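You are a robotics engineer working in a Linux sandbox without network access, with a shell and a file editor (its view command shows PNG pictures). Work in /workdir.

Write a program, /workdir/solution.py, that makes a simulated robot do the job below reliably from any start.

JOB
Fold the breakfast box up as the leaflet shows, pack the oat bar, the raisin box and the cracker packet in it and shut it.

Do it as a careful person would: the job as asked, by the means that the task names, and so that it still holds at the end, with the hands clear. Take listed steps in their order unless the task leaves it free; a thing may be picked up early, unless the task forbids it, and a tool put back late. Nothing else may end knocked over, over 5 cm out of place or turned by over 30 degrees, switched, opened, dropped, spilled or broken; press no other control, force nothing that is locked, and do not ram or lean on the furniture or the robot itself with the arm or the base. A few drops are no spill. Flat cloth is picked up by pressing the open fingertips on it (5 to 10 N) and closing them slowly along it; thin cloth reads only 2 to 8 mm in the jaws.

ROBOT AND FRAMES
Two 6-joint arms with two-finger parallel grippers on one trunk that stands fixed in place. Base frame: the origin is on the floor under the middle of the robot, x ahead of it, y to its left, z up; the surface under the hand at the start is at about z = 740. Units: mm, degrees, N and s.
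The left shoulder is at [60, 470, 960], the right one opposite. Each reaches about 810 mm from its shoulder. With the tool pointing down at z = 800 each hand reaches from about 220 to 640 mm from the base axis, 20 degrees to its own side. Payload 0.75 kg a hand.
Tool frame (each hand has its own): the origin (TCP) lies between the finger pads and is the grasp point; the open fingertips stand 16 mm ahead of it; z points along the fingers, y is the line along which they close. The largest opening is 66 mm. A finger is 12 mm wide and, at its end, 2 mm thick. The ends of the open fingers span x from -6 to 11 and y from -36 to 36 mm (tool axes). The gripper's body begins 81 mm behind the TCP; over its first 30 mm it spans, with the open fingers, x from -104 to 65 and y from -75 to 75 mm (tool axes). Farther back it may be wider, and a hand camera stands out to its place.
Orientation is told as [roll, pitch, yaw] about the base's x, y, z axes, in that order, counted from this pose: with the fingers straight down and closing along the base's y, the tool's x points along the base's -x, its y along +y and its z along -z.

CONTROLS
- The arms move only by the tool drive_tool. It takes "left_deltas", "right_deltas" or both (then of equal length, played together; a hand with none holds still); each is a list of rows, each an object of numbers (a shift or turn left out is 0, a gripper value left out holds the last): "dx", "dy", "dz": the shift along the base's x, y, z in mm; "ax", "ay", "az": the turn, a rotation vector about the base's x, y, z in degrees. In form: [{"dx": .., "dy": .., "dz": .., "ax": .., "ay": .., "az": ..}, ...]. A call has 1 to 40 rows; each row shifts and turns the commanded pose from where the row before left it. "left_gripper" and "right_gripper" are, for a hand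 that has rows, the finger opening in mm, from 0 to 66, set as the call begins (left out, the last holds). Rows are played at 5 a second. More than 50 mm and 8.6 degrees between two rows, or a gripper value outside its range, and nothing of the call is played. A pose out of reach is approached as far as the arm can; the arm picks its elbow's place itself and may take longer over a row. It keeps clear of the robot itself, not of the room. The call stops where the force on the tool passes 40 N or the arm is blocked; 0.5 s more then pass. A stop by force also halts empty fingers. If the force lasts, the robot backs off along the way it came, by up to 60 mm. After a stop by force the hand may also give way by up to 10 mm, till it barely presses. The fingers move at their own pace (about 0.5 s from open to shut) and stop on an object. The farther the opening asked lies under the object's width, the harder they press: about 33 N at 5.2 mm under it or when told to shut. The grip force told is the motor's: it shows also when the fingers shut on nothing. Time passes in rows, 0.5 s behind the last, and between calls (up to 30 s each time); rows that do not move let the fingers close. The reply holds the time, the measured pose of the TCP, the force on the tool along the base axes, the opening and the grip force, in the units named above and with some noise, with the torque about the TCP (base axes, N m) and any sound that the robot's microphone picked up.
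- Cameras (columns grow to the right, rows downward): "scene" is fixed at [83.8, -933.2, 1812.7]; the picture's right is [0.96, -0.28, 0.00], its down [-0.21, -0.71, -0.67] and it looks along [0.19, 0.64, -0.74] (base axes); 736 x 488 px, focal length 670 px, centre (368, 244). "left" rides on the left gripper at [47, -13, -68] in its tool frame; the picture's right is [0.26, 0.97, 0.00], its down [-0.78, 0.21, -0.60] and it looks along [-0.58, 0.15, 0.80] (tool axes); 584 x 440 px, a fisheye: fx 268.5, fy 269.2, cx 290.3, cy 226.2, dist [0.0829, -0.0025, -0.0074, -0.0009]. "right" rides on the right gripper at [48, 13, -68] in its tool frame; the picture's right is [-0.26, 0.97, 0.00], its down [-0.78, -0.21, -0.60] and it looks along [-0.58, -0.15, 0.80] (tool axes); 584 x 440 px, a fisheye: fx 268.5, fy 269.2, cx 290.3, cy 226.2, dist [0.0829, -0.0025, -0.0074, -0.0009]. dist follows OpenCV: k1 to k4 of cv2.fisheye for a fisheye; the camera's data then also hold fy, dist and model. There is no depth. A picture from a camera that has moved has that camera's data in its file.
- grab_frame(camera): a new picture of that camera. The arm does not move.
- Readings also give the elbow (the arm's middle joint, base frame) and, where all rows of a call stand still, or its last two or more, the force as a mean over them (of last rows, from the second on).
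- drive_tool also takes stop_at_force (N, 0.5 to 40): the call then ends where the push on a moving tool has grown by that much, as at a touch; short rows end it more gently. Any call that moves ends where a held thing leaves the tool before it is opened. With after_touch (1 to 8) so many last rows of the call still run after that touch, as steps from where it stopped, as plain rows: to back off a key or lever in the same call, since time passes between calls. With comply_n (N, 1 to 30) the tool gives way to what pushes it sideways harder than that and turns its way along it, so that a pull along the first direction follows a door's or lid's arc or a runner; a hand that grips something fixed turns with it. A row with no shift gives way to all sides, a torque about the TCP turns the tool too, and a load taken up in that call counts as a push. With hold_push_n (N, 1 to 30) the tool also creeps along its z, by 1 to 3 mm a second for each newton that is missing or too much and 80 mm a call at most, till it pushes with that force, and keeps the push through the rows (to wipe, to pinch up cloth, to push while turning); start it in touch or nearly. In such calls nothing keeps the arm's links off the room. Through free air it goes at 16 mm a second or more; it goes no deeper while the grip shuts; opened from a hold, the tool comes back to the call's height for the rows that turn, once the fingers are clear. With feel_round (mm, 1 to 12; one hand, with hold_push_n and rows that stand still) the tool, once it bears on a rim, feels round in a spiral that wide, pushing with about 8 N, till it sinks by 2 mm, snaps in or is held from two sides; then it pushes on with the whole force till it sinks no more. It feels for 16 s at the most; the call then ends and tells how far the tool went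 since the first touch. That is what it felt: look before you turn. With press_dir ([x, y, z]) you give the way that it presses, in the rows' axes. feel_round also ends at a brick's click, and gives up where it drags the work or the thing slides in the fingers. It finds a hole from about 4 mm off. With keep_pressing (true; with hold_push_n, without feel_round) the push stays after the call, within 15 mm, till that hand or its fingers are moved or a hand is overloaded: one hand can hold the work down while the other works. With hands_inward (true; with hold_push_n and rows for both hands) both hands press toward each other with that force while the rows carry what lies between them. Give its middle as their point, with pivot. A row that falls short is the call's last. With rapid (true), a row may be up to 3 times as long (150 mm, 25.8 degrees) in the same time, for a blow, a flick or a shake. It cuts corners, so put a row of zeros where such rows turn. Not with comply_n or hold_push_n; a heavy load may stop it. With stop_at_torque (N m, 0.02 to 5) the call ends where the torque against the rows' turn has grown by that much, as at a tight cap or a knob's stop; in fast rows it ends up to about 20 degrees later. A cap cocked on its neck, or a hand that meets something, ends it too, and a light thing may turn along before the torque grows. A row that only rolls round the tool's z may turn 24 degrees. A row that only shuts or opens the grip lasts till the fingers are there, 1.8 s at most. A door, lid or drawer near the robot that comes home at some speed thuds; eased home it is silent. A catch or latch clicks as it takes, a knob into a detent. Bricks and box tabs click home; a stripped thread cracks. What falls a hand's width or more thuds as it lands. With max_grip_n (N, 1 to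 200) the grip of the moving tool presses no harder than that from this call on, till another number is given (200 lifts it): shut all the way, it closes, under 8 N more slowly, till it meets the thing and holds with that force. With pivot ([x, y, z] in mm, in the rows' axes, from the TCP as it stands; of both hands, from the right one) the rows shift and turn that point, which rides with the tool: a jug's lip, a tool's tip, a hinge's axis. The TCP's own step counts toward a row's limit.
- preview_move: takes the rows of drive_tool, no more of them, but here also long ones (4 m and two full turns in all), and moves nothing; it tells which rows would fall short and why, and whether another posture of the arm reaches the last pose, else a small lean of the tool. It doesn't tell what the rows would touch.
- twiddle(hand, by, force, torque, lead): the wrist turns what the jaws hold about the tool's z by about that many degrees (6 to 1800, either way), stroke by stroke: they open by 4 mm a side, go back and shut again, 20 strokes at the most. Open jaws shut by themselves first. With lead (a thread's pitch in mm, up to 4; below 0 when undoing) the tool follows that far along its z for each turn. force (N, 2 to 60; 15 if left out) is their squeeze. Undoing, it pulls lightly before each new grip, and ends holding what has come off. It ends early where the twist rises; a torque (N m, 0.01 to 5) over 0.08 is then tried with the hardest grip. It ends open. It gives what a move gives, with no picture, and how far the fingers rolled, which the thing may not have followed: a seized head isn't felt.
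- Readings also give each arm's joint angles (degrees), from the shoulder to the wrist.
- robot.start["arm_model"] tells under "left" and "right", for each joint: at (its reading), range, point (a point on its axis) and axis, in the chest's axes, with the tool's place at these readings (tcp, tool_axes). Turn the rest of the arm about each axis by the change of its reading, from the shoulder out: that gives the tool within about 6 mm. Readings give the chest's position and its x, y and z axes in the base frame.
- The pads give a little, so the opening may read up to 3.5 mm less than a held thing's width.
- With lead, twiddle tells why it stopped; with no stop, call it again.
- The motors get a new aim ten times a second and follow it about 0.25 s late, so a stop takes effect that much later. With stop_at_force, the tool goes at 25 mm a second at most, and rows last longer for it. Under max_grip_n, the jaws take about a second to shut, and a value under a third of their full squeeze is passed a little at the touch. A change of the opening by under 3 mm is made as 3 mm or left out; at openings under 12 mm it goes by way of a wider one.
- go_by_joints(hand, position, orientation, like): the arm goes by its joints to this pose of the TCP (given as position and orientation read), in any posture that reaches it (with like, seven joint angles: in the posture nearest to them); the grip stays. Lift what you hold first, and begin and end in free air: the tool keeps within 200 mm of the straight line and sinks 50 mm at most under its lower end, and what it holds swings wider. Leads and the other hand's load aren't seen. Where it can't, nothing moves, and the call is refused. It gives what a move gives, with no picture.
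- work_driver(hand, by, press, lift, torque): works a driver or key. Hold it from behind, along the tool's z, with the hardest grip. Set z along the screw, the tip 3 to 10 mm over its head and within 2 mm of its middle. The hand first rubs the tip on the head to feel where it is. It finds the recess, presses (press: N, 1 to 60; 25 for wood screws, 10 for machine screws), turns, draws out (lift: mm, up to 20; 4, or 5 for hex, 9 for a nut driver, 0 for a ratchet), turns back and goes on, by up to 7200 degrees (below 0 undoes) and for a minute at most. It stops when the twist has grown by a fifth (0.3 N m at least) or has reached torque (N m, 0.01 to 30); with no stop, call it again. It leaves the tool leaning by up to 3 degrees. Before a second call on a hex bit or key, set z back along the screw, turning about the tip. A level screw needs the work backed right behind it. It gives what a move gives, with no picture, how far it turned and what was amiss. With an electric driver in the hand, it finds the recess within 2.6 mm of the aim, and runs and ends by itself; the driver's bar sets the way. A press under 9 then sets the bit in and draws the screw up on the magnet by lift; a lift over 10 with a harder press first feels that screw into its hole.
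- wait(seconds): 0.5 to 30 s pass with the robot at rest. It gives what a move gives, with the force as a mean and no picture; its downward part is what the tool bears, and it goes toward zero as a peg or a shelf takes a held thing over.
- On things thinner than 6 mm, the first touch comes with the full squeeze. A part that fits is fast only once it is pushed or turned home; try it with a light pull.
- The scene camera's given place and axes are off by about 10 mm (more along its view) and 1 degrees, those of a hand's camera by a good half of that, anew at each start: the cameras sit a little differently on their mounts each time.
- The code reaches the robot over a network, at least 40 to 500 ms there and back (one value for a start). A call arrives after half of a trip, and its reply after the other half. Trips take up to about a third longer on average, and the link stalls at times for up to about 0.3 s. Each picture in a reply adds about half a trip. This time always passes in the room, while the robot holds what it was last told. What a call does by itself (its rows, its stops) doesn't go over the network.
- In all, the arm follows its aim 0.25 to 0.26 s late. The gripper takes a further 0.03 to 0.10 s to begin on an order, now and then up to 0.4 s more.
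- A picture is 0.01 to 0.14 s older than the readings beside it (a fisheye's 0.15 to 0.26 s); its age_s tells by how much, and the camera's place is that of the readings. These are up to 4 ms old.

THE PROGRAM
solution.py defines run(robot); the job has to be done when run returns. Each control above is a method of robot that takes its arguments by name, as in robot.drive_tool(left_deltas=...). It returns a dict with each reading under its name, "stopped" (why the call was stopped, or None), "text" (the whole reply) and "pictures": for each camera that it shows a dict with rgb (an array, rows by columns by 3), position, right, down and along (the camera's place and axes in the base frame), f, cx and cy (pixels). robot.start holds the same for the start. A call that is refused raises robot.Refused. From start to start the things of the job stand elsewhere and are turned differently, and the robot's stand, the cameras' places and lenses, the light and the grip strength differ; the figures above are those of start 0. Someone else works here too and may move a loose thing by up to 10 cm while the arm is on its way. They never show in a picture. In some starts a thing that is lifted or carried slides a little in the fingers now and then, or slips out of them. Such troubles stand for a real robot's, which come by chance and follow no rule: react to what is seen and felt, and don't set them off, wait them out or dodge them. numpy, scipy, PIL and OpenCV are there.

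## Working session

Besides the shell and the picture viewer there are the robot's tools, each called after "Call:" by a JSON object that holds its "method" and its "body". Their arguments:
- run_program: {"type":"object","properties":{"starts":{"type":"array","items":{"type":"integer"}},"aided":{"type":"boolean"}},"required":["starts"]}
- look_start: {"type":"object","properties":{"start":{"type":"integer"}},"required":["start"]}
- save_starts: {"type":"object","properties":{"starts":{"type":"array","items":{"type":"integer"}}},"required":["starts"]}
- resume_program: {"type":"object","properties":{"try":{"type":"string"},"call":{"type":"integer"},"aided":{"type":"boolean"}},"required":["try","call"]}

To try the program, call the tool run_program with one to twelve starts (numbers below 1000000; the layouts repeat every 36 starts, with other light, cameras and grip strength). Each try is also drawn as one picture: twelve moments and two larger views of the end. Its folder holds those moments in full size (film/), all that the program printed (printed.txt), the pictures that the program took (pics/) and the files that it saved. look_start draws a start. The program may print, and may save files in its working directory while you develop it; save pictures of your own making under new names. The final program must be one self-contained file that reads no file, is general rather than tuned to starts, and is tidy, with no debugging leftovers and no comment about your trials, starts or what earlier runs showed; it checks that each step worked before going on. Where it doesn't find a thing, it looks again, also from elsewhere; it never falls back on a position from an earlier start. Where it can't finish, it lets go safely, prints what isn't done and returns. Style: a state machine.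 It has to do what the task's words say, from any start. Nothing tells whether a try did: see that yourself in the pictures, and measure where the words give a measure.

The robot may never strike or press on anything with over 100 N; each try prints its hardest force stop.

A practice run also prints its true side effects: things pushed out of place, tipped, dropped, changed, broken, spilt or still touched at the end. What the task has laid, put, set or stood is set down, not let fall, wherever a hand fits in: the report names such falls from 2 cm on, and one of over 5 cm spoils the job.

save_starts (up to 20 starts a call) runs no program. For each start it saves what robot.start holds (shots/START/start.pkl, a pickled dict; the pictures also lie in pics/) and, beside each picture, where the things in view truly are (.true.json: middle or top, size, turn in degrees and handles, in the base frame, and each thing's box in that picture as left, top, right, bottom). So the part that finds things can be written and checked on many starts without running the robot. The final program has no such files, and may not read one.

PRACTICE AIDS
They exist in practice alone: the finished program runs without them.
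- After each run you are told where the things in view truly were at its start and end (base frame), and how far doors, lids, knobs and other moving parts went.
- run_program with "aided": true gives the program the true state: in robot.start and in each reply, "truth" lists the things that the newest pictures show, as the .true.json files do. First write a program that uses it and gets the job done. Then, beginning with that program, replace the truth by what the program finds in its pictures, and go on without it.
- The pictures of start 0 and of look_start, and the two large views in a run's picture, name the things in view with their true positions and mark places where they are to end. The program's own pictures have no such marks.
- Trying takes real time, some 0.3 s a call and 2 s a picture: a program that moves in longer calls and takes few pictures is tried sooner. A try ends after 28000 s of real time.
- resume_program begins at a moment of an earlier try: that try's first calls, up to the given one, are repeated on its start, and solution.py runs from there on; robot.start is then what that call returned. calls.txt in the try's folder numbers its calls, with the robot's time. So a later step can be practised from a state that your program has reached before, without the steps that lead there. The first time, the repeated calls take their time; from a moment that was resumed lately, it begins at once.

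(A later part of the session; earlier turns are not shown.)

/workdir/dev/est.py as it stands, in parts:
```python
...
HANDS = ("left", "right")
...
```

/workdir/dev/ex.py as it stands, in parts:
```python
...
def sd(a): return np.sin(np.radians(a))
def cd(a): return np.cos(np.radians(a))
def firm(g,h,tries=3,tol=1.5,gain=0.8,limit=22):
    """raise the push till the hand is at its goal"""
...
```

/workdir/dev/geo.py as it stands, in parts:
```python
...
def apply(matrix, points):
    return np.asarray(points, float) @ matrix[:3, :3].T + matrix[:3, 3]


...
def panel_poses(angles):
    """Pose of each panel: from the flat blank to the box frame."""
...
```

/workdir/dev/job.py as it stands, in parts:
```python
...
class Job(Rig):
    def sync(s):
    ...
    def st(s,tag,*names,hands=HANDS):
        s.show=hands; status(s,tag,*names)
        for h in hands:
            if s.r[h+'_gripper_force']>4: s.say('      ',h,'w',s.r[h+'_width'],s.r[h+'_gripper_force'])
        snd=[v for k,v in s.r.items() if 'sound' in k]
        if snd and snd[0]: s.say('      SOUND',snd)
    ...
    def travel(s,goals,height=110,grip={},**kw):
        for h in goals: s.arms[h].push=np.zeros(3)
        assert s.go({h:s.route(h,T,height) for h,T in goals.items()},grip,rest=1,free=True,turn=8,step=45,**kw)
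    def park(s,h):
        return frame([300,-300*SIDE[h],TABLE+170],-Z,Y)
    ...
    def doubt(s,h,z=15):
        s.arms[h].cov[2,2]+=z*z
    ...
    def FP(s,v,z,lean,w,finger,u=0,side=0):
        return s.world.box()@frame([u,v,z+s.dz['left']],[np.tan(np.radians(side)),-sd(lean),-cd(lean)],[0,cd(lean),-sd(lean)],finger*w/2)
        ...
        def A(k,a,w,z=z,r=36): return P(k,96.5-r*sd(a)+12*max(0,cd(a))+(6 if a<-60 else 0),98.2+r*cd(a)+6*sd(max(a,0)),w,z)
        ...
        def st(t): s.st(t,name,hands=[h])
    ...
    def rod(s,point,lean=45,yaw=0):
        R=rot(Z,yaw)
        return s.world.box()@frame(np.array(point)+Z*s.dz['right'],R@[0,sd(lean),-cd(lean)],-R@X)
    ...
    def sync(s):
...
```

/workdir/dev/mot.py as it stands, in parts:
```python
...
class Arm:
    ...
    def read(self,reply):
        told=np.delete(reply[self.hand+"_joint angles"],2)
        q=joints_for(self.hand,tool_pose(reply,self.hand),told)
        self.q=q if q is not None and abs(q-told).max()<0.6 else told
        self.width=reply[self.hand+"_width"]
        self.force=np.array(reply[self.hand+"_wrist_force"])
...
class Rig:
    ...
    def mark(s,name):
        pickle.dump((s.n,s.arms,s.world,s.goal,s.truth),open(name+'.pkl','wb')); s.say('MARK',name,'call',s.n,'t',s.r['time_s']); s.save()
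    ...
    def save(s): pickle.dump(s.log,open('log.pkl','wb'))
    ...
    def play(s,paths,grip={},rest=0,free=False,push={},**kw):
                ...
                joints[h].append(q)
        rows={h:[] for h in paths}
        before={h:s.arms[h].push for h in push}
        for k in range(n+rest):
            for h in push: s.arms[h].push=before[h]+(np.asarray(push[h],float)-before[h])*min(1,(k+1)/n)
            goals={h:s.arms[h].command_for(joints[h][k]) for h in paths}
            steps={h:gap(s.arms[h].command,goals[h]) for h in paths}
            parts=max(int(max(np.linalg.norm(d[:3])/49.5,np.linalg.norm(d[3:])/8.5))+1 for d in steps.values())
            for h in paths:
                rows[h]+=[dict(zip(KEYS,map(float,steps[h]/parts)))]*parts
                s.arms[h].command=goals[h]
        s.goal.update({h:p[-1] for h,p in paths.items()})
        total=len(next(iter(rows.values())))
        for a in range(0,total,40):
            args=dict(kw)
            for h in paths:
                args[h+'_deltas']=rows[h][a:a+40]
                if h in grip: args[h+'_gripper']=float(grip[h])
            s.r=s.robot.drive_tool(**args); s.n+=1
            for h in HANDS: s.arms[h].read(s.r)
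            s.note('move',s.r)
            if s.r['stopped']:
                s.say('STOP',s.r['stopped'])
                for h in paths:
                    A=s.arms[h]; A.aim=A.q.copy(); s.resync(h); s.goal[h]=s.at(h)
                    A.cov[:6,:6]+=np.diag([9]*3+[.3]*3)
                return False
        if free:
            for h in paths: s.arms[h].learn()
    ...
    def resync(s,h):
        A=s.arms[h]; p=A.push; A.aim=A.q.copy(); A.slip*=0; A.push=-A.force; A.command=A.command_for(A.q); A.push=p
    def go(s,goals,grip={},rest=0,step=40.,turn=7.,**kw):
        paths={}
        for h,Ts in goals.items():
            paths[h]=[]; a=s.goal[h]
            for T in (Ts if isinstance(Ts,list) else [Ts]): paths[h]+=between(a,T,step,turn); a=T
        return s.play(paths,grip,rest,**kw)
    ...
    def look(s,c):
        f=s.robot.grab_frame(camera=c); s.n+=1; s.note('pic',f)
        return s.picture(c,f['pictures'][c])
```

```bash
cd /workdir; sed -n 290,560p dev/job.py
```

```text
            for a in (roll/3,roll*2/3,roll):
                th=np.arange(a0,120); k=np.argmax([(edge(x)+[d,0])@[-sd(a),cd(a)]>=t for x in th]+[True]); steps.append((a,span(th[min(k,len(th)-1)],a)-3))
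        else: steps.append((roll,span(max(a0,80),roll)-3))
        last=(d*sd(top)+1)/cd(top-90-roll)-3
        n=int((steps[-1][1]-last)/9)+1
        steps+=[(roll,x) for x in np.linspace(steps[-1][1],last,n+1)[1:]]
        for a,w in steps:
            s.gov({h:R(3,a,w+2)},grip={h:max(w,0) if w>12 else 0},max_grip_n=200,turn=7.5); s.st('a%d w%d'%(a,w),name,hands=[h])
            if w<=12: break
        s.gov({h:R(3,roll,30)},grip={h:30},push={h:-8*Z}); s.st('w30',name,hands=[h])
        s.gov({h:R(6,25,56)},grip={h:56},push={h:0*Z}); s.st('w56',name,hands=[h])
        s.go({h:R(55,15,56)}); s.look(h); s.st('after',name,hands=[])
    def crimp2(s,h,name,station,L,sign,lean=0,roll=42,squeeze=16,d=19):
        E=s.sync()@crease(name,station); A=s.arms[h]
        side=Y*np.tan(np.radians(lean))*np.sign(E[:3,1]@(E[:3,3]-shoulder(h)))
        def R(z,a,w): return E@frame([-d,0,z+s.dz[h]+5*sd(lean)],side+[sd(a),0,-cd(a)],sign*np.array([cd(a),0,sd(a)]),-sign*w/2)
        def st(t): s.st(t,name,hands=[h])
        w=66; tilt=-2.3
        s.travel({h:R(25,tilt,w)},grip={h:w})
        s.go({h:R(10,tilt,w)},rest=1,step=15,free=True)
        s.go({h:R(3,tilt,w)},step=5,push={h:-8*Z})
        s.go({h:[R(3,tilt,w-2),R(3,tilt,w-5)]},push={h:-15*Z},grip={h:w-4}); s.press(h,20)
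        s.jaws(h,38,max_grip_n=squeeze); st('squeeze'); w=A.width
        s.gov({h:[R(3,12,w-2),R(3,24,w-4)]}); st('roll')
        s.gov({h:R(3,24,63)},grip={h:63}); st('open')
        s.gov({h:R(3,0,61)}); st('back')
        s.jaws(h,38,max_grip_n=squeeze); st('squeeze'); w=A.width
        s.gov({h:[R(3,14,w-3),R(3,28,w-9),R(3,roll,41)]},turn=7.5); st('roll')
        for w in (30,21,13,0):
            s.gov({h:R(3,roll,max(w+2,8))},grip={h:w},max_grip_n=200); st('w%d'%w)
        s.gov({h:R(3,roll,16)},grip={h:16},push={h:-3*Z}); st('w16')
        s.gov({h:R(6,roll,28)},grip={h:28},push={h:0*Z}); st('w28')
        s.gov({h:R(10,30,44)},grip={h:44}); st('w44')
        s.go({h:R(55,20,44)}); s.look(h); s.st('after',name,hands=[])

    def tips(s,tag,h,E,sign,name):
        T=inverse(E)@s.at(h); w=s.arms[h].width
        a,b=apply(T,TIP-sign*Y*w/2),apply(T,TIP+sign*Y*w/2)
        s.say(tag,s.n,'th',ang(s,name),'w',w,s.r[h+'_gripper_force'],'A',a[::2],'B',b[::2],'roll %.1f'%np.degrees(np.arctan2(*(b-a)[::-2])),'F',(E[:3,:3].T@s.arms[h].force).round().astype(int),s.truth['breakfast box']['centre'][:2])
    def nip3(s,h,name,station,L,sign,d=19,lean=0,squeeze=12,rolls=(6,13,21),deep=False,verbose=False,F=24):
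        E=s.sync()@crease(name,station); A=s.arms[h]
        side=Y*np.tan(np.radians(lean))*np.sign(E[:3,1]@(E[:3,3]-shoulder(h)))
        def R(z,a,w): return E@frame([-d,0,z+s.dz[h]+5*sd(lean)],side+[sd(a),0,-cd(a)],sign*np.array([cd(a),0,sd(a)]),-sign*w/2)
        def st(t,force=False):
            if verbose or force: s.tips(t,h,E,sign,name)
        def heights():
            T=inverse(E)@s.at(h); return apply(T,TIP-sign*Y*A.width/2)[2],apply(T,TIP+sign*Y*A.width/2)[2]
        def down(f=F): return {h:A.push-Z*np.clip(f-A.force[2],-25,10)}
        w=min(66,L+d+7)
        s.travel({h:R(28,-6,w)},grip={h:w})
        s.go({h:R(14,-6,w)},rest=1,step=15,free=True); A.steady=True
        s.go({h:R(7,-6,w)},step=5,push={h:-19*Z}); zb=heights()[1]; st('B')
        s.go({h:R(3,1,w)},push=down(20)); za=heights()[0]; st('A')
        tilt=-np.degrees((za-zb)/(w-6))
        s.go({h:[R(3,tilt,w-2),R(3,tilt,w-5)]},push=down(),grip={h:w-4}); st('level')
        a,b=heights(); miss=(b-a)-(zb-za)
        if abs(miss)>0.3 or abs(A.force[2]-F)>3: tilt-=np.degrees(miss/A.width); s.go({h:R(3,tilt,w-6)},push=down()); st('again')
        s.jaws(h,L-2,max_grip_n=squeeze); s.say('za %.1f zb %.1f tilt %.1f'%(za,zb,tilt)); st('squeeze',1); w=A.width
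        for a in rolls: s.gov({h:R(3,a,A.width-1)},turn=4,push=down()); st('roll',a==rolls[-1])
        s.gov({h:R(3,a,w+4)},grip={h:min(66,w+6)},push=down(12))
        if deep:
            s.gov({h:R(3,0,w+4)},push={h:A.push-12*Z}); st('back',1)
            s.jaws(h,38,max_grip_n=14); st('squeeze',1); w=A.width
            for a,x in ((12,2),(24,7),(34,13),(42,18)): s.gov({h:R(3,a,max(39,min(A.width,w-x)))},turn=6,push=down()); st('roll',1)
            for w in (30,21,13,0):
                s.gov({h:R(3,42,max(w+2,8))},grip={h:w},max_grip_n=200,push=down()); st('w%d'%w,1)
            A.steady=False
            s.gov({h:R(3,42,16)},grip={h:16},push={h:-3*Z}); st('w16')
            s.gov({h:R(6,42,28)},grip={h:28},push={h:0*Z}); st('w28')
            s.gov({h:R(10,30,44)},grip={h:44}); st('w44')
        A.steady=False
        s.go({h:R(55,15,A.width)},push={h:0*Z}); s.look(h); s.st('after',name,hands=[])
    def nip4(s,h,name,station,L,sign,lean=0,squeeze=17,drift=7,verbose=False):
        E=s.sync()@crease(name,station); A=s.arms[h]; a0=s.world.angles()[name]
        def edge(a): return np.array([L*cd(a)+1.5*sd(a),L*sd(a)-1.5-1.5*cd(a)])
        d=min(26,66-6-edge(a0)[0]); w=min(66,d+edge(a0)[0]+9); tilt=-2.5 if a0<8 else -1
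        side=Y*np.tan(np.radians(lean))*np.sign(E[:3,1]@(E[:3,3]-shoulder(h)))
        def R(z,a,w,x=0): return E@frame([-d-x,0,z+s.dz[h]+5*sd(lean)],side+[sd(a),0,-cd(a)],sign*np.array([cd(a),0,sd(a)]),-sign*w/2)
        def st(t,force=False):
            if verbose or force: s.tips(t,h,E,sign,name)
        s.travel({h:R(25+edge(a0)[1],tilt,w)},grip={h:w})
        s.go({h:R(10,tilt,w)},rest=1,step=10,free=True)
        s.go({h:R(3,tilt,w)},step=5,push={h:-8*Z})
        s.go({h:[R(3,tilt,w-2),R(3,tilt,w-5)]},push={h:-15*Z},grip={h:w-4})
        s.press(h,21)
        s.jaws(h,L-4,max_grip_n=squeeze); st('squeeze d=%d'%d,1)
        w0=A.width; t=max(edge(a0)[1],0)+2; top=24 if a0<8 else 42
        def width(l):
            x=(t+d*sd(l))/L
            return max(L-2,w0-(L*cd(a0)+d)+L*np.sqrt(1-x*x)+d*cd(l) if x<0.8 else 0)
        for part in np.array_split(np.linspace(tilt,top,int(top/4.5)+1)[1:],1 if a0<8 else 2):
            s.gov({h:[R(3,l,width(l)-1,drift*(l+5)/47) for l in part]}); st('roll',1)
        if a0>=8:
            for w in (27,19):
                s.gov({h:R(3,top,w+3,drift)},grip={h:w}); st('w%d'%w,1)
        w=A.width
        s.gov({h:R(5,top,w+6,drift)},grip={h:min(66,w+8)},push={h:0*Z})
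        s.gov({h:R(9,top-12,w+20,drift)},grip={h:min(66,w+24)})
        s.go({h:R(55,10,A.width,drift)}); s.look(h); s.st('after',name,hands=[])
    def on(s,name,point,**angles):
        return s.world.box()@panel_poses({**s.world.angles(),**angles})[name]@pose(position=point)
    def lift_lid(s,top=62):
        h,o='right','left'; B=s.sync(); N=('back','lid','tuck'); t0=s.world.angles()['tuck']
        def P(back,t,r=16,out=0): return s.on('tuck',[0,-343.2-r,1.5-out],back=back,lid=0,tuck=t)@frame([0,0,0],Y,Z)
        s.travel({o:s.hold(o,0,35,60,15),h:P(0,t0+10,60)},grip={h:44,o:50})
        s.go({o:s.hold(o,0,35,12,15),h:P(0,t0+10,30)},rest=1,step=15,free=True)
        s.go({o:s.hold(o,0,35,3,15),h:P(0,t0+10)},push={o:-12*Z},step=6); s.st('hold',*N)
        s.jaws(h,0,max_grip_n=200); s.look('scene'); s.st('pinch',*N,hands=[h])
        for part in np.array_split(np.linspace(5,top,12),3):
            s.gov({h:[P(a,t0+10-a/4,out=3) for a in part]}); s.st('lifted',*N,hands=[h])
        s.gov({h:[P(a,t0) for a in np.linspace(top-5,30,5)]}); s.st('lowered',*N,hands=[h]); s.jaws(h,50); s.go({h:P(30,t0,70)}); s.look('scene'); s.st('free',*N,hands=[h])
    def LP(s,back,lid,r=168,lean=None):
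        """right tool with its tips on the lid's outer face, r from the lid's crease"""
        p=s.on('lid',[0,-149.7-r,-2],back=back,lid=lid)[:3,3]; B=s.world.box()[:3,:3]
        a=np.interp(back+lid,[35,90,165],[50,38,35]) if lean is None else lean
        return frame(p,B@[0,sd(a),-cd(a)],B@X)
    def raise_lid(s):
        h,o='right','left'; B=s.sync(); N=('back','lid','tuck','wing-','wing+','bear+'); a0=s.world.angles()['back']
        s.go({h:[s.LP(35,0,290,30),s.LP(8,0,230)]},grip={h:40},free=True,rest=1)
        s.go({h:[s.LP(8,0)]+[s.LP(a,0) for a in np.linspace(15,45,4)]}); s.look('scene'); s.st('45',*N,hands=[h])
        s.go({h:[s.LP(a,0) for a in np.linspace(50,88,5)]}); s.st('up',*N,hands=[h]); s.mark('up')
        for l in (15,30):
            s.go({h:[s.LP(90,l-7),s.LP(90,l)]}); s.st('lid%d'%l,*N,hands=[h])
    def side_grip(s,B,a=0,z=25,lean=35):
        return B@turn_about([0,-101.6,1.5],X,a)@frame([-96.5,30,z],[0,-sd(lean),-cd(lean)],-X)
    def take_side(s):
        h='left'; B=s.sync()
        s.travel({h:s.side_grip(B,z=70)},grip={h:34})
        s.go({h:s.side_grip(B)},rest=1,step=20,free=True)
        s.jaws(h,0,max_grip_n=200); s.st('gripped',hands=[h])
    def slide_tray(s,x,y,yaw):
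        h='left'
        s.gov({h:s.side_grip(on_table(x,y,yaw))},step=15,turn=3,rest=1); s.look('scene'); s.st('slid',hands=[h])
    def rod(s,point,lean=45,yaw=0):
        R=rot(Z,yaw)
        return s.world.box()@frame(np.array(point)+Z*s.dz['right'],R@[0,sd(lean),-cd(lean)],-R@X)
    def tilt_tray(s,top=55):
        h,o='left','right'; B=s.sync(); N=('back','lid','tuck','bear+')
        s.travel({o:s.rod([0,-122,40],40)},grip={o:0})
        s.go({o:s.rod([0,-122,17],40)},rest=1,step=15,free=True)
        s.go({o:s.rod([0,-122,6],40)},push={o:-14*Z},step=6); s.look('scene'); s.st('hold',*N)
        for part in np.array_split(np.linspace(4,top,15),3):
            s.gov({h:[s.side_grip(B,a) for a in part]}); s.look('scene'); s.st('tilt',*N)
        s.gov({h:[s.side_grip(B,a) for a in np.linspace(top,20,6)]}); s.st('down',*N)
        s.go({o:s.rod([0,-160,90],40)},push={o:0*Z})
        s.gov({h:[s.side_grip(B,a) for a in np.linspace(15,0,4)]}); s.look('scene'); s.st('down',*N)
        s.jaws(h,34); s.go({h:s.side_grip(B,z=90)}); s.look('scene'); s.st('free',*N)
    def raise_back(s,top=90):
        h,o='right','left'; B=s.sync(); N=('back','lid','tuck','bear+'); a=s.world.angles(); b0=a['back']+a['lid']
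        def P(b,r=266,off=4): return s.rod([0,-101.6-r*cd(b)-off*sd(b),r*sd(b)-off*cd(b)],np.interp(b,[40,90],[50,40]))
        s.travel({h:P(b0-6,310),o:s.hold(o,0,0,60,20,40)},height=140,grip={h:0,o:40})
        s.go({h:P(b0-5,270),o:s.hold(o,0,0,12,20,40)},rest=1,step=15,free=True)
        s.go({o:s.hold(o,0,0,3,20,40)},push={o:-12*Z},step=6)
        for part in np.array_split(np.linspace(b0,top,16),2):
            s.go({h:[P(b) for b in part]}); s.look('scene'); s.st('up',*N)
        s.go({h:[P(b) for b in np.linspace(top,30,10)]+[P(20),P(20,320)]}); s.go({o:s.hold(o,0,0,70,20,40)},push={o:0*Z}); s.look('scene'); s.st('free',*N)
    def lid_hold(s,u,z,v=-215,w=20):
        return s.seat('left',s.world.box()@frame([u,v,z],[0,-sd(28),-cd(28)],X),w,z)
    def wing(s,k,top=168):
        h,o='right','left'; B=s.sync(); name='wing'+'+-'[k<0]; N=('back','lid','tuck',name)
        def P(a,r=29,v=-305,z=None):
            return s.rod([k*(91.7+r*cd(a)+9*sd(a)),v,max(1.5+r*sd(a)-(8 if a<90 else 3)*cd(a),5) if z is None else z],48,-k*np.interp(a,[0,70],[12,0]))
        s.travel({o:s.lid_hold(k*25,120)},height=150,grip={o:20})
        s.go({o:s.lid_hold(k*25,27)},rest=1,step=20,free=True); s.look('scene'); s.st('low',*N)
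        s.travel({h:P(0,33,-355,20)},height=100,grip={h:0})
        s.go({h:[P(0,33,-340,7),P(0,33,z=7)]},rest=1,step=12,free=True); s.look('scene'); s.st('under',*N)
        s.go({o:s.lid_hold(k*25,3)},push={o:-18*Z},step=6); s.look('scene'); s.st('flat',*N)
        for lo,hi in ((25,60),(70,110),(120,145),(150,top)):
            s.go({h:[P(a) for a in np.linspace(lo,hi,int((hi-lo)/10)+2)]},push={h:(4+max(0,hi-130)/5)*B[:3,:3]@[-k*sd(hi),0,cd(hi)]},step=10); s.st('arc%d'%hi,*N,hands=[h])
        s.look('scene')
        s.go({h:[P(a,36) for a in np.linspace(top-10,80,6)]+[P(70,70)]},push={h:0*Z},step=20)
        s.go({h:P(70,70,-400)})
        s.go({o:s.lid_hold(k*25,100)},push={o:0*Z}); s.look('scene'); s.st('free',*N)
    def preview(s,tag,paths):
        n=max(map(len,paths.values())); args={}
        for h,p in paths.items():
            a=tool_pose(s.r,h); rows=[]
            for T in list(p)+[p[-1]]*(n-len(p)):
                b=forward(h,s.joints(h,T)); rows.append(dict(zip(KEYS,map(float,gap(a,b))))); a=b
            args[h+'_deltas']=rows
        r=s.robot.preview_move(**args); s.say(tag,r['text'][:420].replace('\n',' | '))
    def pin(s,u,v,high=130):
        o='left'; s.sync()
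        s.travel({o:s.holder(o,u,v,high)},height=high,grip={o:40})
        s.go({o:s.holder(o,u,v,12)},rest=1,step=20,free=True)
        s.go({o:s.holder(o,u,v,3)},push={o:-13*Z},step=6); s.look('scene'); s.st('pinned','back','lid',hands=[o]); s.pinned=(u,v)
    def unpin(s,high=130):
        s.go({'left':s.holder('left',*s.pinned,high)},push={'left':0*Z},step=25); s.look('scene'); s.st('unpinned','back','lid','wing+','wing-','tuck',hands=[])
    def sync(s):
        T={k:v for k,v in s.truth.items() if v['n']==s.n}
        flat={k:v for k,v in T.items() if k=='breakfast box' or (abs(v.get('now',9))<3 and v['centre'][2]<744)}
        b=s.truth['breakfast box']
        if b['tilt']>3 and 'breakfast box lid' in T:
            l=T['breakfast box lid']; w=[T.get('breakfast box '+TN[n]) for n in ('back',)]
            yaw=b['yaw']-180; B=on_table(*(np.array(l['centre'][:2])+rot(Z,yaw)[:2,1]*246.4),yaw)
        else: B=truebox(flat) if len(flat)>2 and 'breakfast box' in flat else on_table(*b['centre'][:2],b['yaw']-180)
        s.world.x[World.BOX]=xyyaw(B)
        for i,n in enumerate(HINGES,World.ANGLES.start):
            t=s.truth.get('breakfast box '+TN[n])
            if t: s.world.x[i]=t['now']
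        return s.world.box()
    def arc(s,h,name,station,length,sign,top,lean=12):
        E=s.sync()@crease(name,station); a0=s.world.angles()[name]
        side=Y*np.tan(np.radians(lean))*np.sign(E[:3,1]@(E[:3,3]-shoulder(h)))
        def P(r,z,a=5): return E@frame([r,0,z+s.dz[h]+1],side+[-sd(a),0,-cd(a)],sign*X,sign*30)
        s.travel({h:P(length+10,45)},grip={h:60},height=60)
        s.go({h:P(length+8,12)},rest=1,step=15,free=True)
        s.go({h:P(length+5,1)},step=6)
        def tip(a):
            if a<=90: return length*cd(a)+1.5*sd(a)-2*cd(a), max(1,length*sd(a)-6-6*sd(a))
            r=length-9; return r*cd(a)+1.5*sd(a), 1.5+r*sd(a)-1.5*cd(a)
        A=s.arms[h]; f=7.; cuts=[a0]+[c for c in (35,65,95,120,140,158) if c<top-5]+[top]
        for lo,hi in zip(cuts,cuts[1:]):
            n=E[:3,:3]@[-sd(hi),0,cd(hi)] if hi>90 else -E[:3,0]
            assert s.go({h:[P(*tip(a)) for a in np.linspace(lo,hi,int((hi-lo)/10)+2)[1:]]},push={h:f*n},step=10); s.st('arc%d'%hi,name,'lid',hands=[h])
            firm(s,h,2,tol=3); f=np.clip(A.push@n,4,16); s.st('   firm f%d'%f,name,hands=[h])
        s.go({h:[P(*tip(a)) for a in np.linspace(top,90,5)]+[P(10,length-8),P(25,length+25)]},push={h:0*Z},step=20)
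        s.look(h); s.st('free',name,hands=[])
    def lid_flap(s,name,station,sign,top,hold):
        h='right'; s.pin(*hold)
        for k in range(4):
            s.nip(h,name,station,39.6,sign,inside=16,roll=30,lean=0 if name=='tuck' else 15); s.look(h); s.st('nipped',name,hands=[])
            if ang(s,name)>9: break
        s.arc(h,name,station,39.6,sign,top,lean=15 if name!='tuck' else 0)
        s.travel({h:s.world.box()@frame([0,-430,130],[0,0.2,-1],-X)}); s.unpin()
    def tuck(s,top=118):
        h,o='right','left'; B=s.sync(); name='tuck'; N=('lid',name); A=s.arms[h]; s.pinned=(0,-215)
        def P(a,r=29): return s.rod([0,-343.2-r*cd(a)-4*sd(a),max(1.5+r*sd(a)-3*cd(a),5)],45)
        s.travel({o:s.holder(o,0,-215,120)},height=130,grip={o:40})
        s.go({o:s.holder(o,0,-215,24)},rest=1,step=20,free=True); s.look('scene'); s.st('low',*N)
        s.travel({h:s.rod([0,-425,25])},height=100,grip={h:0})
        s.go({h:[s.rod([0,-400,8]),s.rod([0,-372,7])]},rest=1,step=12,free=True); s.st('under',*N)
        s.go({o:s.holder(o,0,-215,3)},push={o:-15*Z},step=6); s.look('scene'); s.st('flat',*N)
        f=6; cuts=[20,60,95,top]
        for lo,hi in zip(cuts,cuts[1:]):
            n=B[:3,:3]@[0,sd(hi),cd(hi)]
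            assert s.go({h:[P(a) for a in np.linspace(lo,hi,int((hi-lo)/10)+2)[1:]]},push={h:f*n},step=10); s.st('arc%d'%hi,*N,hands=[h])
            firm(s,h,2,tol=3); f=np.clip(A.push@n,4,16); s.st('   firm f%d'%f,name,hands=[h])
        s.go({h:[P(a) for a in np.linspace(top,60,4)]+[s.rod([0,-450,60])]},push={h:0*Z},step=20)
        s.unpin()
    def item_pose(s,name):
        t=s.truth[name]; return on_table(*t['centre'][:2],t['yaw'])
    def grasp(s,lean,flip,z=3):
        T=frame([0,0,0],[-sd(lean),0,-cd(lean)],flip*Y); T[:3,3]=np.array([0,0,0])-T[:3,:3]@[3.3,0,6]
        low=apply(T,[(x,0,TIP[2]) for x in (-2,8.5)])[:,2].min()
        return pose(position=Z*(z+s.dz['left']-low))@T
    def pack(s,name,spot,width,force=10):
        h='left'; B=s.sync(); I=s.item_pose(name); up=lambda T,z: pose(position=Z*z)@T
        best=[]
        for lean in (0,10,-10,20,-20,30,-30):
            for flip in (1,-1):
                for turn in (0,180):
                    G=s.grasp(lean,flip); D=B@pose(rot(Z,spot[2]+turn),[spot[0],spot[1],3])@G
                    m=min(s.margin(h,[up(I@G,60),I@G]),s.margin(h,[up(D,70),D]))
                    best.append((min(m,12)-abs(lean)/5,len(best),I@G,D))
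        _,_,P,D=max(best)
        s.travel({h:up(P,45)},grip={h:min(66,width+20)},height=120)
        s.go({h:P},rest=1,step=15,free=True); s.jaws(h,0,max_grip_n=force); s.st('grip '+name,hands=[h])
        s.travel({h:up(D,25)},height=85); s.go({h:D},rest=1,step=10); s.st('set',hands=[h])
        s.jaws(h,width+8); s.go({h:up(D,100)}); s.look('scene'); s.say(name,apply(inverse(B),s.truth[name]['centre']))
    def shut(s):
        h,o='right','left'; B=s.sync(); N=('back','lid','tuck','wing-','wing+'); a=s.world.angles(); b0=a['back']
        def P(b,l,r,lean=52,off=4): return s.rod(apply(panel_poses({'back':b,'lid':l})['lid'],[0,-149.7-r,1.5-off]),lean)
        F=lambda v,z,lean: s.FP(v,z,lean,0,0)
        s.travel({h:P(b0-8,0,240),o:F(125,45,40)},height=150,grip={h:0,o:0})
        s.go({h:P(b0-5,0,178),o:F(107,30,40)},rest=1,step=15,free=True)
        s.go({h:[P(b,0,178) for b in np.linspace(b0,80,10)]}); s.look('scene'); s.st('up',*N)
        s.go({h:[P(82,0,r) for r in (140,90,45)]},step=25); s.st('slid',*N); s.mark('slid')
        for l in (10,25,45,60,71):
            s.go({h:P(90,l,42,52-l/6)},step=8,push={h:4*B[:3,:3]@[0,cd(l),-sd(l)]}); s.look('scene'); s.st('lid%d'%l,*N)
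        s.mark('ajar')
```

```bash
cd /workdir; bash dev/s2.sh | tail -20; ls runs/064_start10 runs/064_start10/pics | head -60; cat dev/crop.py mont.py dev/s2.sh dev/lg.py dev/off.py
```

```text
grip oat bar 332 box 385,183,-3 l tip [-140.9 201.1 43.8] err [1.8 -0.7 39.5] F [11 -4 14]
set 334 box 385,183,-3 l tip [1.8 -47.4 31.7] err [1.8 0.7 24.4] F [1 -1 4]
oat bar [-142.8 201.8 10.]
grip cracker packet 340 box 385,183,-3 l tip [202.5 -14. 27.3] err [0.2 -0.3 21.1] F [-6 3 2]
set 343 box 385,183,-3 l tip [-37.1 30.2 25.4] err [0.8 1.7 16.2] F [1 0 3]
cracker packet [199. -14.6 10.]
grip raisin box 349 box 385,183,-3 l tip [23.9 208.5 16.3] err [-0.3 0.9 12.] F [2 -1 6] W 41.4 10.1
set 351 box 385,183,-3 l tip [40.7 25.7 18.7] err [0.7 0.7 11.4] F [1 0 7] W 41.4 10.2
raisin box [38.5 30.1 12.]
MARK packed call 354 t 639.8
up 358 box 384,188,-4 back 74.4 lid 6.9 tuck 62.3 wing- 90.4 wing+ 99.3 l tip [0. 107.9 38.2] err [-0.1 0.9 6.9] F [-2 1 4] r tip [0.3 -145.8 223.7] err [0.3 -1.1 -1.1] F [-6 -7 0]
slid 359 box 384,188,-4 back 76.9 lid 6.3 tuck 62.3 wing- 90.4 wing+ 99.3 l tip [0.2 107.9 38.1] err [0.1 0.9 6.8] F [-3 1 3] r tip [3.1 -121.6 94.6] err [3. -3.1 0.1] F [-6 -9 4]
MARK slid call 359 t 654.7
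lid10 361 box 384,188,-4 back 90.5 lid 6.9 tuck 62.3 wing- 90.4 wing+ 99.3 l tip [0.7 107.9 37.9] err [0.7 1. 6.6] F [-2 1 2] r tip [1.9 -98.4 94.4] err [1.8 -0.2 1.4] F [-6 -11 2]
lid25 363 box 386,190,-3 back 90.5 lid 14.0 tuck 62.3 wing- 90.4 wing+ 99.3 l tip [1.5 109.5 37.9] err [1.4 2.6 6.6] F [-3 3 2] r tip [6.3 -91.7 89.7] err [6.2 -4.3 -1.] F [-6 -13 3]
lid45 365 box 386,190,-3 back 90.6 lid 32.4 tuck 62.3 wing- 90.4 wing+ 99.3 l tip [1.6 109.5 37.8] err [1.5 2.6 6.5] F [-2 3 3] r tip [9.2 -80.5 82.6] err [9.2 -5.8 -0.8] F [-7 -13 5]
lid60 367 box 386,190,-3 back 90.5 lid 48.3 tuck 62.3 wing- 90.4 wing+ 99.3 l tip [1.6 109.5 37.8] err [1.5 2.6 6.5] F [-1 2 3] r tip [8.9 -72. 75.8] err [8.9 -4.9 0.4] F [-7 -12 6]
lid71 369 box 386,190,-3 back 90.5 lid 62.7 tuck 62.3 wing- 90.4 wing+ 99.2 l tip [1.7 109.5 37.7] err [1.6 2.6 6.4] F [-1 2 2] r tip [9.1 -67.3 69.8] err [9. -4.2 1.4] F [-6 -11 6]
MARK ajar call 369 t 662.6
runs/064_start10:
ajar.pkl
calls.txt
film
film.png
log.pkl
log.txt
packed.pkl
pics
printed.txt
slid.pkl
solution.py

runs/064_start10/pics:
389_scene.json
389_scene.png
391_scene.json
391_scene.png
399_scene.json
399_scene.png
408_scene.json
408_scene.png
416_scene.json
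416_scene.png
420_scene.json
420_scene.png
423_scene.json
423_scene.png
425_scene.json
425_scene.png
427_scene.json
427_scene.png
429_scene.json
429_scene.png
431_scene.json
431_scene.png
import sys,cv2,glob,numpy as np
# crop.py RUN cols x0 y0 x1 y1 scale [first last]
run=glob.glob('/workdir/runs/%03d*'%int(sys.argv[1]))[0]; cols=int(sys.argv[2]); x0,y0,x1,y1=map(int,sys.argv[3:7]); sc=float(sys.argv[7])
fs=sorted(glob.glob(run+'/pics/*_scene.png'),key=lambda f:int(f.split('/')[-1].split('_')[0]))
if len(sys.argv)>8: fs=[fs[int(i)] for i in sys.argv[8:]]
ims=[]
for f in fs:
    im=cv2.resize(cv2.imread(f)[y0:y1,x0:x1],None,fx=sc,fy=sc,interpolation=cv2.INTER_CUBIC); cv2.putText(im,f.split('/')[-1][:3],(4,14),0,0.5,(0,0,255),1); ims.append(im)
while len(ims)%cols: ims.append(ims[0]*0)
cv2.imwrite('/workdir/pics/m.png',np.vstack([np.hstack(ims[i:i+cols]) for i in range(0,len(ims),cols)]))
import sys,cv2,numpy as np,glob
def mont(files,cols=2,scale=1.0,out='/workdir/pics/m.png',rot=True):
    ims=[]
    for f in files:
        im=cv2.imread(f)
        if rot and ('_left' in f or '_right' in f): im=im[::-1,::-1].copy()
        im=cv2.resize(im,None,fx=scale,fy=scale,interpolation=cv2.INTER_AREA if scale<1 else cv2.INTER_CUBIC)
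        cv2.putText(im,f.split('/')[-1][:-4],(4,14),0,0.5,(0,0,255),1)
        ims.append(im)
    h=max(i.shape[0] for i in ims); w=max(i.shape[1] for i in ims)
    rows=(len(ims)+cols-1)//cols
    M=np.zeros((rows*h,cols*w,3),np.uint8)
    for k,im in enumerate(ims):
        M[k//cols*h:k//cols*h+im.shape[0],k%cols*w:k%cols*w+im.shape[1]]=im
    cv2.imwrite(out,M)
if __name__=='__main__':
    mont(sys.argv[3:],int(sys.argv[1]),float(sys.argv[2]))
#!/bin/bash
cat $(ls -d /workdir/runs/* | tail -${1:-1} | head -1)/log.txt | grep -v dragged | grep -v ' w 0.0' | grep -v '^$' | sed -z 's/\n       \(left\|right\) w/ W/g' | sed 's/  */ /g; s/\[ /[/g; s/ \]/]/g' | cut -c1-250
import sys; sys.path.insert(0,'/workdir/dev')
from job import *
from util import *
def load(run):
    return pickle.load(open(glob.glob('/workdir/runs/%03d*'%run)[0]+'/log.pkl','rb'))
def trace(run,h,a,b,*names):
    W=World()
    for e in load(run):
        if a<=e['n']<=b and e['kind']=='move':
            W.x=e['x']; B=W.box(); T=inverse(B)@W.tool(h,e['q'][h]); w=e['r'][h+'_width']; G=inverse(B)@e['goal'][h]
            t={x['name']:x for x in e['r'].get('truth',[])}
            print(e['n'],'w',w,e['r'][h+'_gripper_force'],'tips',apply(T,TIP-Y*w/2),apply(T,TIP+Y*w/2),'err',gap(G,T),'F',(B[:3,:3].T@e['r'][h+'_wrist_force']).round(),[t.get('breakfast box '+TN[n],{}).get('now') for n in names])
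if __name__=='__main__': trace(int(sys.argv[1]),sys.argv[2],int(sys.argv[3]),int(sys.argv[4]),*sys.argv[5:])
import sys,os; sys.path.insert(0,'/workdir/dev'); os.chdir('/tmp')
from job import *
class Fake:
    start=pickle.load(open('/workdir/shots/10/start.pkl','rb'))
s=Job(Fake(),'/workdir/runs/046_start10/locked.pkl'); s.dz={'left':1.3,'right':1.3}
```

View /workdir/start0/pics/000_scene.png

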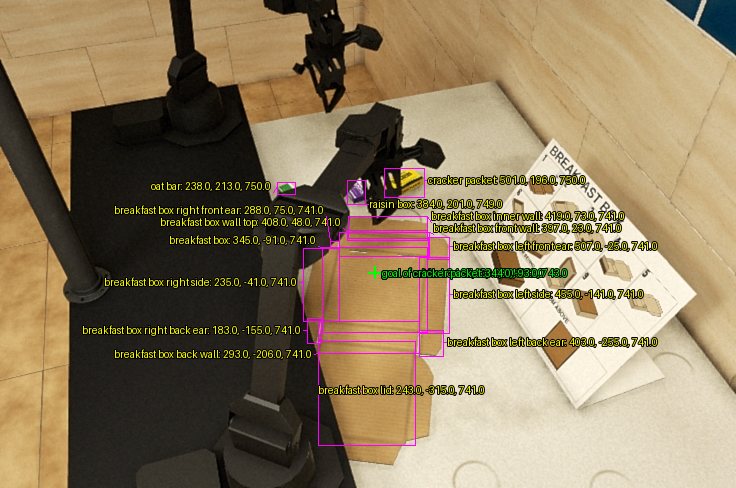

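```bash
cd /workdir; python3 dev/crop.py 64 2 200 60 560 330 1.6 -5 -3 -2 -1
```

```text
(no output)
```

View /workdir/pics/m.png

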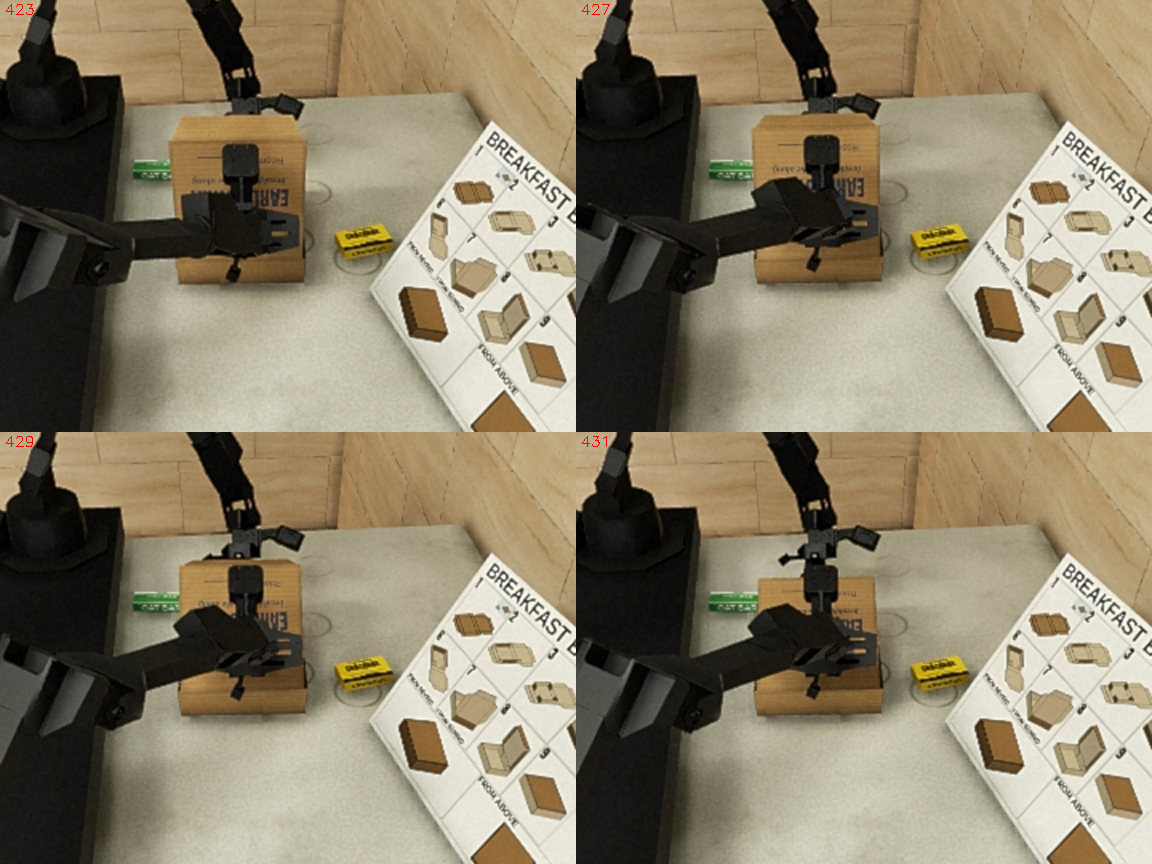

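```bash
cd /workdir; cat >> dev/job.py <<'E'
    def LidP(s,b,l,r,lean=52,off=4,u=0): return s.rod(apply(panel_poses({'back':b,'lid':l})['lid'],[u,-149.7-r,1.5-off]),lean)
    def shut2(s):
        h,o='right','left'; B=s.sync(); N=('back','lid','tuck'); F=lambda v,z,lean: s.FP(v,z,lean,0,0); A=s.arms[h]
        s.doubt(o); s.go({o:[F(125,35,40),F(135,58,30)]},rest=1,free=True); s.go({o:F(130,58,30)},rest=1,free=True); s.look('scene'); s.st('front',*N)
        s.go({h:s.LidP(90,73,42,40)}); firm(s,h,2,tol=2); s.look('scene'); s.st('73',*N)
        s.go({o:F(88,58,30)},step=8,push={o:-4*B[:3,1]}); s.look('scene'); s.st('in',*N); s.mark('in')
        for l in (82,88):
            s.go({h:s.LidP(90,l,42,38)},step=3,push={h:A.push-3*Z}); s.look('scene'); s.st('lid%d'%l,*N)
        s.go({o:[F(115,62,30),F(115,100,20),F(70,100,10),F(70,53,10)]},push={o:0*Z},step=20); s.look('scene'); s.st('over',*N)
        s.go({o:F(70,50,10)},push={o:-12*Z}); s.look('scene'); s.st('press',*N); s.mark('pressed')
        s.go({h:s.LidP(90,0,60,40,60)},push={h:0*Z}); s.look('scene'); s.st('right off',*N)
        s.go({o:F(70,130,10)},push={o:0*Z}); s.look('scene'); s.st('left off',*N)
        s.travel({h:s.park(h),o:s.park(o)}); s.robot.wait(seconds=10); s.look('scene'); s.st('end',*N,'wing+','wing-','bear+','bear-','side+','side-')
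E
cat > solution.py <<'E'
import sys; sys.path.insert(0,'/workdir/dev')
from job import *
def run(robot):
    s=g=Job(robot,'/workdir/runs/064_start10/ajar.pkl'); g.dz={'left':1.3,'right':1.3}
    try:
        s.go(dict(s.goal)); s.look('scene')
        s.shut2()
    except (Unreachable,AssertionError) as e: g.say('FAIL',repr(e))
    g.save()
E
```

```text
(no output)
```

Call:
{"method": "resume_program", "body": {"try": "runs/064_start10", "call": 369, "aided": true}}

```text
start 10: the program ran to its end; ended at 702 s after 26 calls; force stops 1, the hardest at 43 N; side effects: none; picture: runs/065_start10/film.png
truly, at the start (base frame, mm): breakfast box middle [335.0, -22.0, 741.0], turned 175.0 degrees; oat bar middle [253.0, 392.0, 750.0], turned -6.0 degrees; breakfast box inside top [335.0, -24.0, 743.0], turned 175.0 degrees; raisin box middle [420.0, 389.0, 749.0], turned 81.0 degrees; cracker packet middle [583.0, 158.0, 750.0], turned 11.0 degrees; breakfast box right side middle [215.0, -12.0, 741.0], turned to 0.0 degrees (shut 90.0, open 0.0); breakfast box back wall middle [324.0, -148.0, 741.0], turned to -0.0 degrees (shut 90.0, open 0.0); breakfast box front wall middle [346.0, 103.0, 741.0], turned to -0.0 degrees (shut 90.0, open 0.0); breakfast box right back ear middle [204.0, -136.0, 741.0], turned to 0.0 degrees (shut 90.0, open 0.0); breakfast box right front ear middle [226.0, 115.0, 741.0], turned to -0.0 degrees (shut 90.0, open 0.0); breakfast box wall top middle [348.0, 130.0, 741.0], turned to -0.0 degrees (shut 90.0, open 0.0); breakfast box left side middle [455.0, -33.0, 741.0], turned to 0.0 degrees (shut 90.0, open 0.0); breakfast box inner wall middle [351.0, 157.0, 741.0], turned to 0.0 degrees (shut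 90.0, open 0.0); breakfast box left back ear middle [444.0, -158.0, 741.0], turned to 0.0 degrees (shut 90.0, open 0.0); breakfast box left front ear middle [466.0, 94.0, 741.0], turned to -0.0 degrees (shut 90.0, open 0.0); breakfast box lid middle [313.0, -268.0, 741.0], turned to 0.0 degrees (shut 90.0, open 0.0)
truly, at the end (base frame, mm): oat bar middle [253.0, 392.0, 750.0], turned -6.0 degrees; cracker packet middle [583.0, 158.0, 750.0], turned 11.0 degrees; breakfast box right lid wing middle [292.0, 72.0, 876.0], turned to 89.5 degrees (shut 90.0, open 0.0); breakfast box lid flap middle [384.0, 73.0, 977.0], turned to 64.2 degrees (shut 90.0, open 0.0); breakfast box lid middle [383.0, 50.0, 873.0], turned to 45.5 degrees (shut 90.0, open 0.0); breakfast box left lid wing middle [473.0, 65.0, 876.0], turned to 98.3 degrees (shut 90.0, open 0.0); breakfast box back wall middle [384.0, 61.0, 759.0], turned to 47.5 degrees (shut 90.0, open 0.0); leaflet middle [717.0, -127.0, 873.0], turned -76.0 degrees
truly, parts that move: breakfast box right side turns from 90 (shut) to 0 (open) degrees: 0 at the start, 0 to 88.8 on the way, 88.8 at the end; breakfast box back wall turns from 90 (shut) to 0 (open) degrees: -0 at the start, -0 to 90.6 on the way, 47.5 at the end; breakfast box front wall turns from 90 (shut) to 0 (open) degrees: -0 at the start, -0 to -0 on the way, -0 at the end; breakfast box right back ear turns from 90 (shut) to 0 (open) degrees: 0 at the start, 0 to 90.2 on the way, 90.2 at the end; breakfast box right front ear turns from 90 (shut) to 0 (open) degrees: -0 at the start, -0 to -0 on the way, -0 at the end; breakfast box wall top turns from 90 (shut) to 0 (open) degrees: -0 at the start, -0 to 76.5 on the way, 76.5 at the end; breakfast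 box left side turns from 90 (shut) to 0 (open) degrees: 0 at the start, 0 to 88.9 on the way, 88.9 at the end; breakfast box inner wall turns from 90 (shut) to 0 (open) degrees: 0 at the start, 0 to 102.4 on the way, 102.4 at the end
```

```bash
cd /workdir; bash dev/s2.sh
```

```text
front 374 box 386,190,-3 back 90.5 lid 63.5 tuck 62.3 l tip [4.6 130.8 67.4] err [4.2 0.8 8.2] F [-3 0 2] r tip [8.3 -74.3 69.3] err [8.8 -4.1 1.] F [-5 -9 6]
73 378 box 386,190,-3 back 90.5 lid 71.1 tuck 62.2 l tip [5.1 130.8 67.4] err [4.7 0.7 8.2] F [-3 1 2] r tip [3.8 -64.2 66.] err [3.8 -1.6 -1.] F [0 -5 4]
in 380 box 386,190,-3 back 90.5 lid 69.1 tuck 105.5 l tip [0.2 91. 57.4] err [0.1 3.1 -1.9] F [-5 4 2] r tip [2.4 -62.9 66.7] err [2.4 -0.3 -0.3] F [-2 -6 6]
MARK in call 380 t 673.3
lid82 382 box 386,190,-3 back 90.5 lid 68.9 tuck 110.6 l tip [0.2 89.8 57.3] err [0.2 1.8 -2.] F [-5 4 2] r tip [3. -60.6 66.4] err [3.1 -0.1 5.6] F [1 -5 12]
lid88 384 box 386,190,-3 back 90.6 lid 68.9 tuck 112.6 l tip [0.5 89.7 57.2] err [0.4 1.7 -2.1] F [-5 4 1] r tip [3.4 -58.6 66.6] err [3.4 0.9 10.1] F [-4 -12 18]
over 386 box 386,190,-3 back 86.1 lid 81.2 tuck 87.8 l tip [11.9 104.9 53.5] err [11.8 34.6 -0.8] F [-1 19 12] r tip [12.7 -65.5 62.4] err [12.7 -5.8 6.] F [-4 -18 17]
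STOP stopped in row 1 (left hand): the force on the tool passed its limit at 43 N (the readings are from after the stop); the commanded pose is now the measured one
press 388 box 386,190,-3 back 86.3 lid 81.2 tuck 87.5 l tip [12.2 103.5 53.] err [0. 0. 0.] F [1 -1 2] r tip [12.9 -65.7 62.7] err [12.9 -6. 6.3] F [-5 -7 3]
MARK pressed call 388 t 682.0
right off 390 box 386,190,-3 back 86.2 lid 81.0 tuck 87.4 l tip [12.1 103.6 53.1] err [-0.1 0.1 0.1] F [2 -1 1] r tip [27.2 -163.6 139.] err [26.7 -2.5 27.8] F [7 9 -2]
left off 392 box 386,190,-3 back 47.5 lid 45.5 tuck 64.2 l tip [0.5 71.4 130.9] err [0.4 1.4 -0.3] F [0 -1 -5] r tip [26.4 -164.2 138.4] err [25.9 -3.2 27.2] F [8 9 -4]
end 394 box 386,190,-3 back 47.5 lid 45.5 tuck 64.2 wing+ 98.3 wing- 89.5 bear+ (90.1) bear- (90.2) side+ (88.9) side- (88.8) l tip [-90.3 106.9 171.] err [1.2 1.5 1.1] F [5 -3 -1] r tip [-34.4 -497.1 200.] err [25.1 -2.8 30.2] F [7 4 1]
```

```bash
cd /workdir; python3 - <<'E'
import re
s=open('dev/mot.py').read()
s=s.replace("""                for h in paths:
                    A=s.arms[h]; A.aim=A.q.copy(); s.resync(h)""","""                for h in HANDS:
                    A=s.arms[h]; A.aim=A.q.copy(); s.resync(h)""")
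open('dev/mot.py','w').write(s)
E
cat >> dev/job.py <<'E'
    def shut3(s):
        h,o='right','left'; B=s.sync(); N=('back','lid','tuck'); F=lambda v,z,lean: s.FP(v,z,lean,0,0); A=s.arms[h]
        s.doubt(o); s.go({o:F(109,33,40),h:s.LidP(82,0,100)},rest=1,free=True);  s.go({o:F(107,30,40)},rest=1,free=True); s.st('100',*N)
        for part in ((0,12,24),(36,48),(58,67,73)):
            s.go({h:[s.LidP(90,l,100+l*0.7,52-l/6) for l in part]},step=12,push={h:3*B[:3,:3]@[0,cd(l:=part[-1]),-sd(l)]}); s.look('scene'); s.st('lid%d'%l,*N)
        s.mark('ajar')
        def Q(l,d,r=28): return F(-102.5+193.5*sd(l)+r*sd(d)-3*cd(d),49.6+193.5*cd(l)+r*cd(d)+3*sd(d),40)
        s.go({o:[F(135,45,40),Q(73,105,38)]},rest=1,free=True); s.st('front',*N)
        s.go({o:[Q(73,d) for d in (125,145,165,182)]},step=8,push={o:-7*B[:3,1]}); s.look('scene'); s.st('in',*N); s.mark('in')
        s.go({h:s.LidP(90,79,151,38),o:Q(78,182)},step=5,push={h:-8*Z}); s.look('scene'); s.st('79',*N)
        s.go({h:s.LidP(90,84,151,38)},step=5,push={h:-14*Z}); s.look('scene'); s.st('84',*N)
        s.go({o:F(130,70,40)},push={o:0*Z}); s.look('scene'); s.st('away',*N)
        s.go({h:s.LidP(90,91,151,38)},step=5,push={h:-16*Z}); s.look('scene'); s.st('91',*N); s.mark('pressed')
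        s.go({h:s.LidP(90,91,151,38,60)},push={h:0*Z},step=15); s.look('scene'); s.st('right off',*N)
        s.travel({h:s.park(h),o:s.park(o)}); s.robot.wait(seconds=10); s.n+=1; s.look('scene'); s.st('end',*N,'wing+','wing-','bear+','bear-','side+','side-')
E
sed -i 's/ajar.pkl/slid.pkl/; s/shut2/shut3/' solution.py
```

```text
(no output)
```

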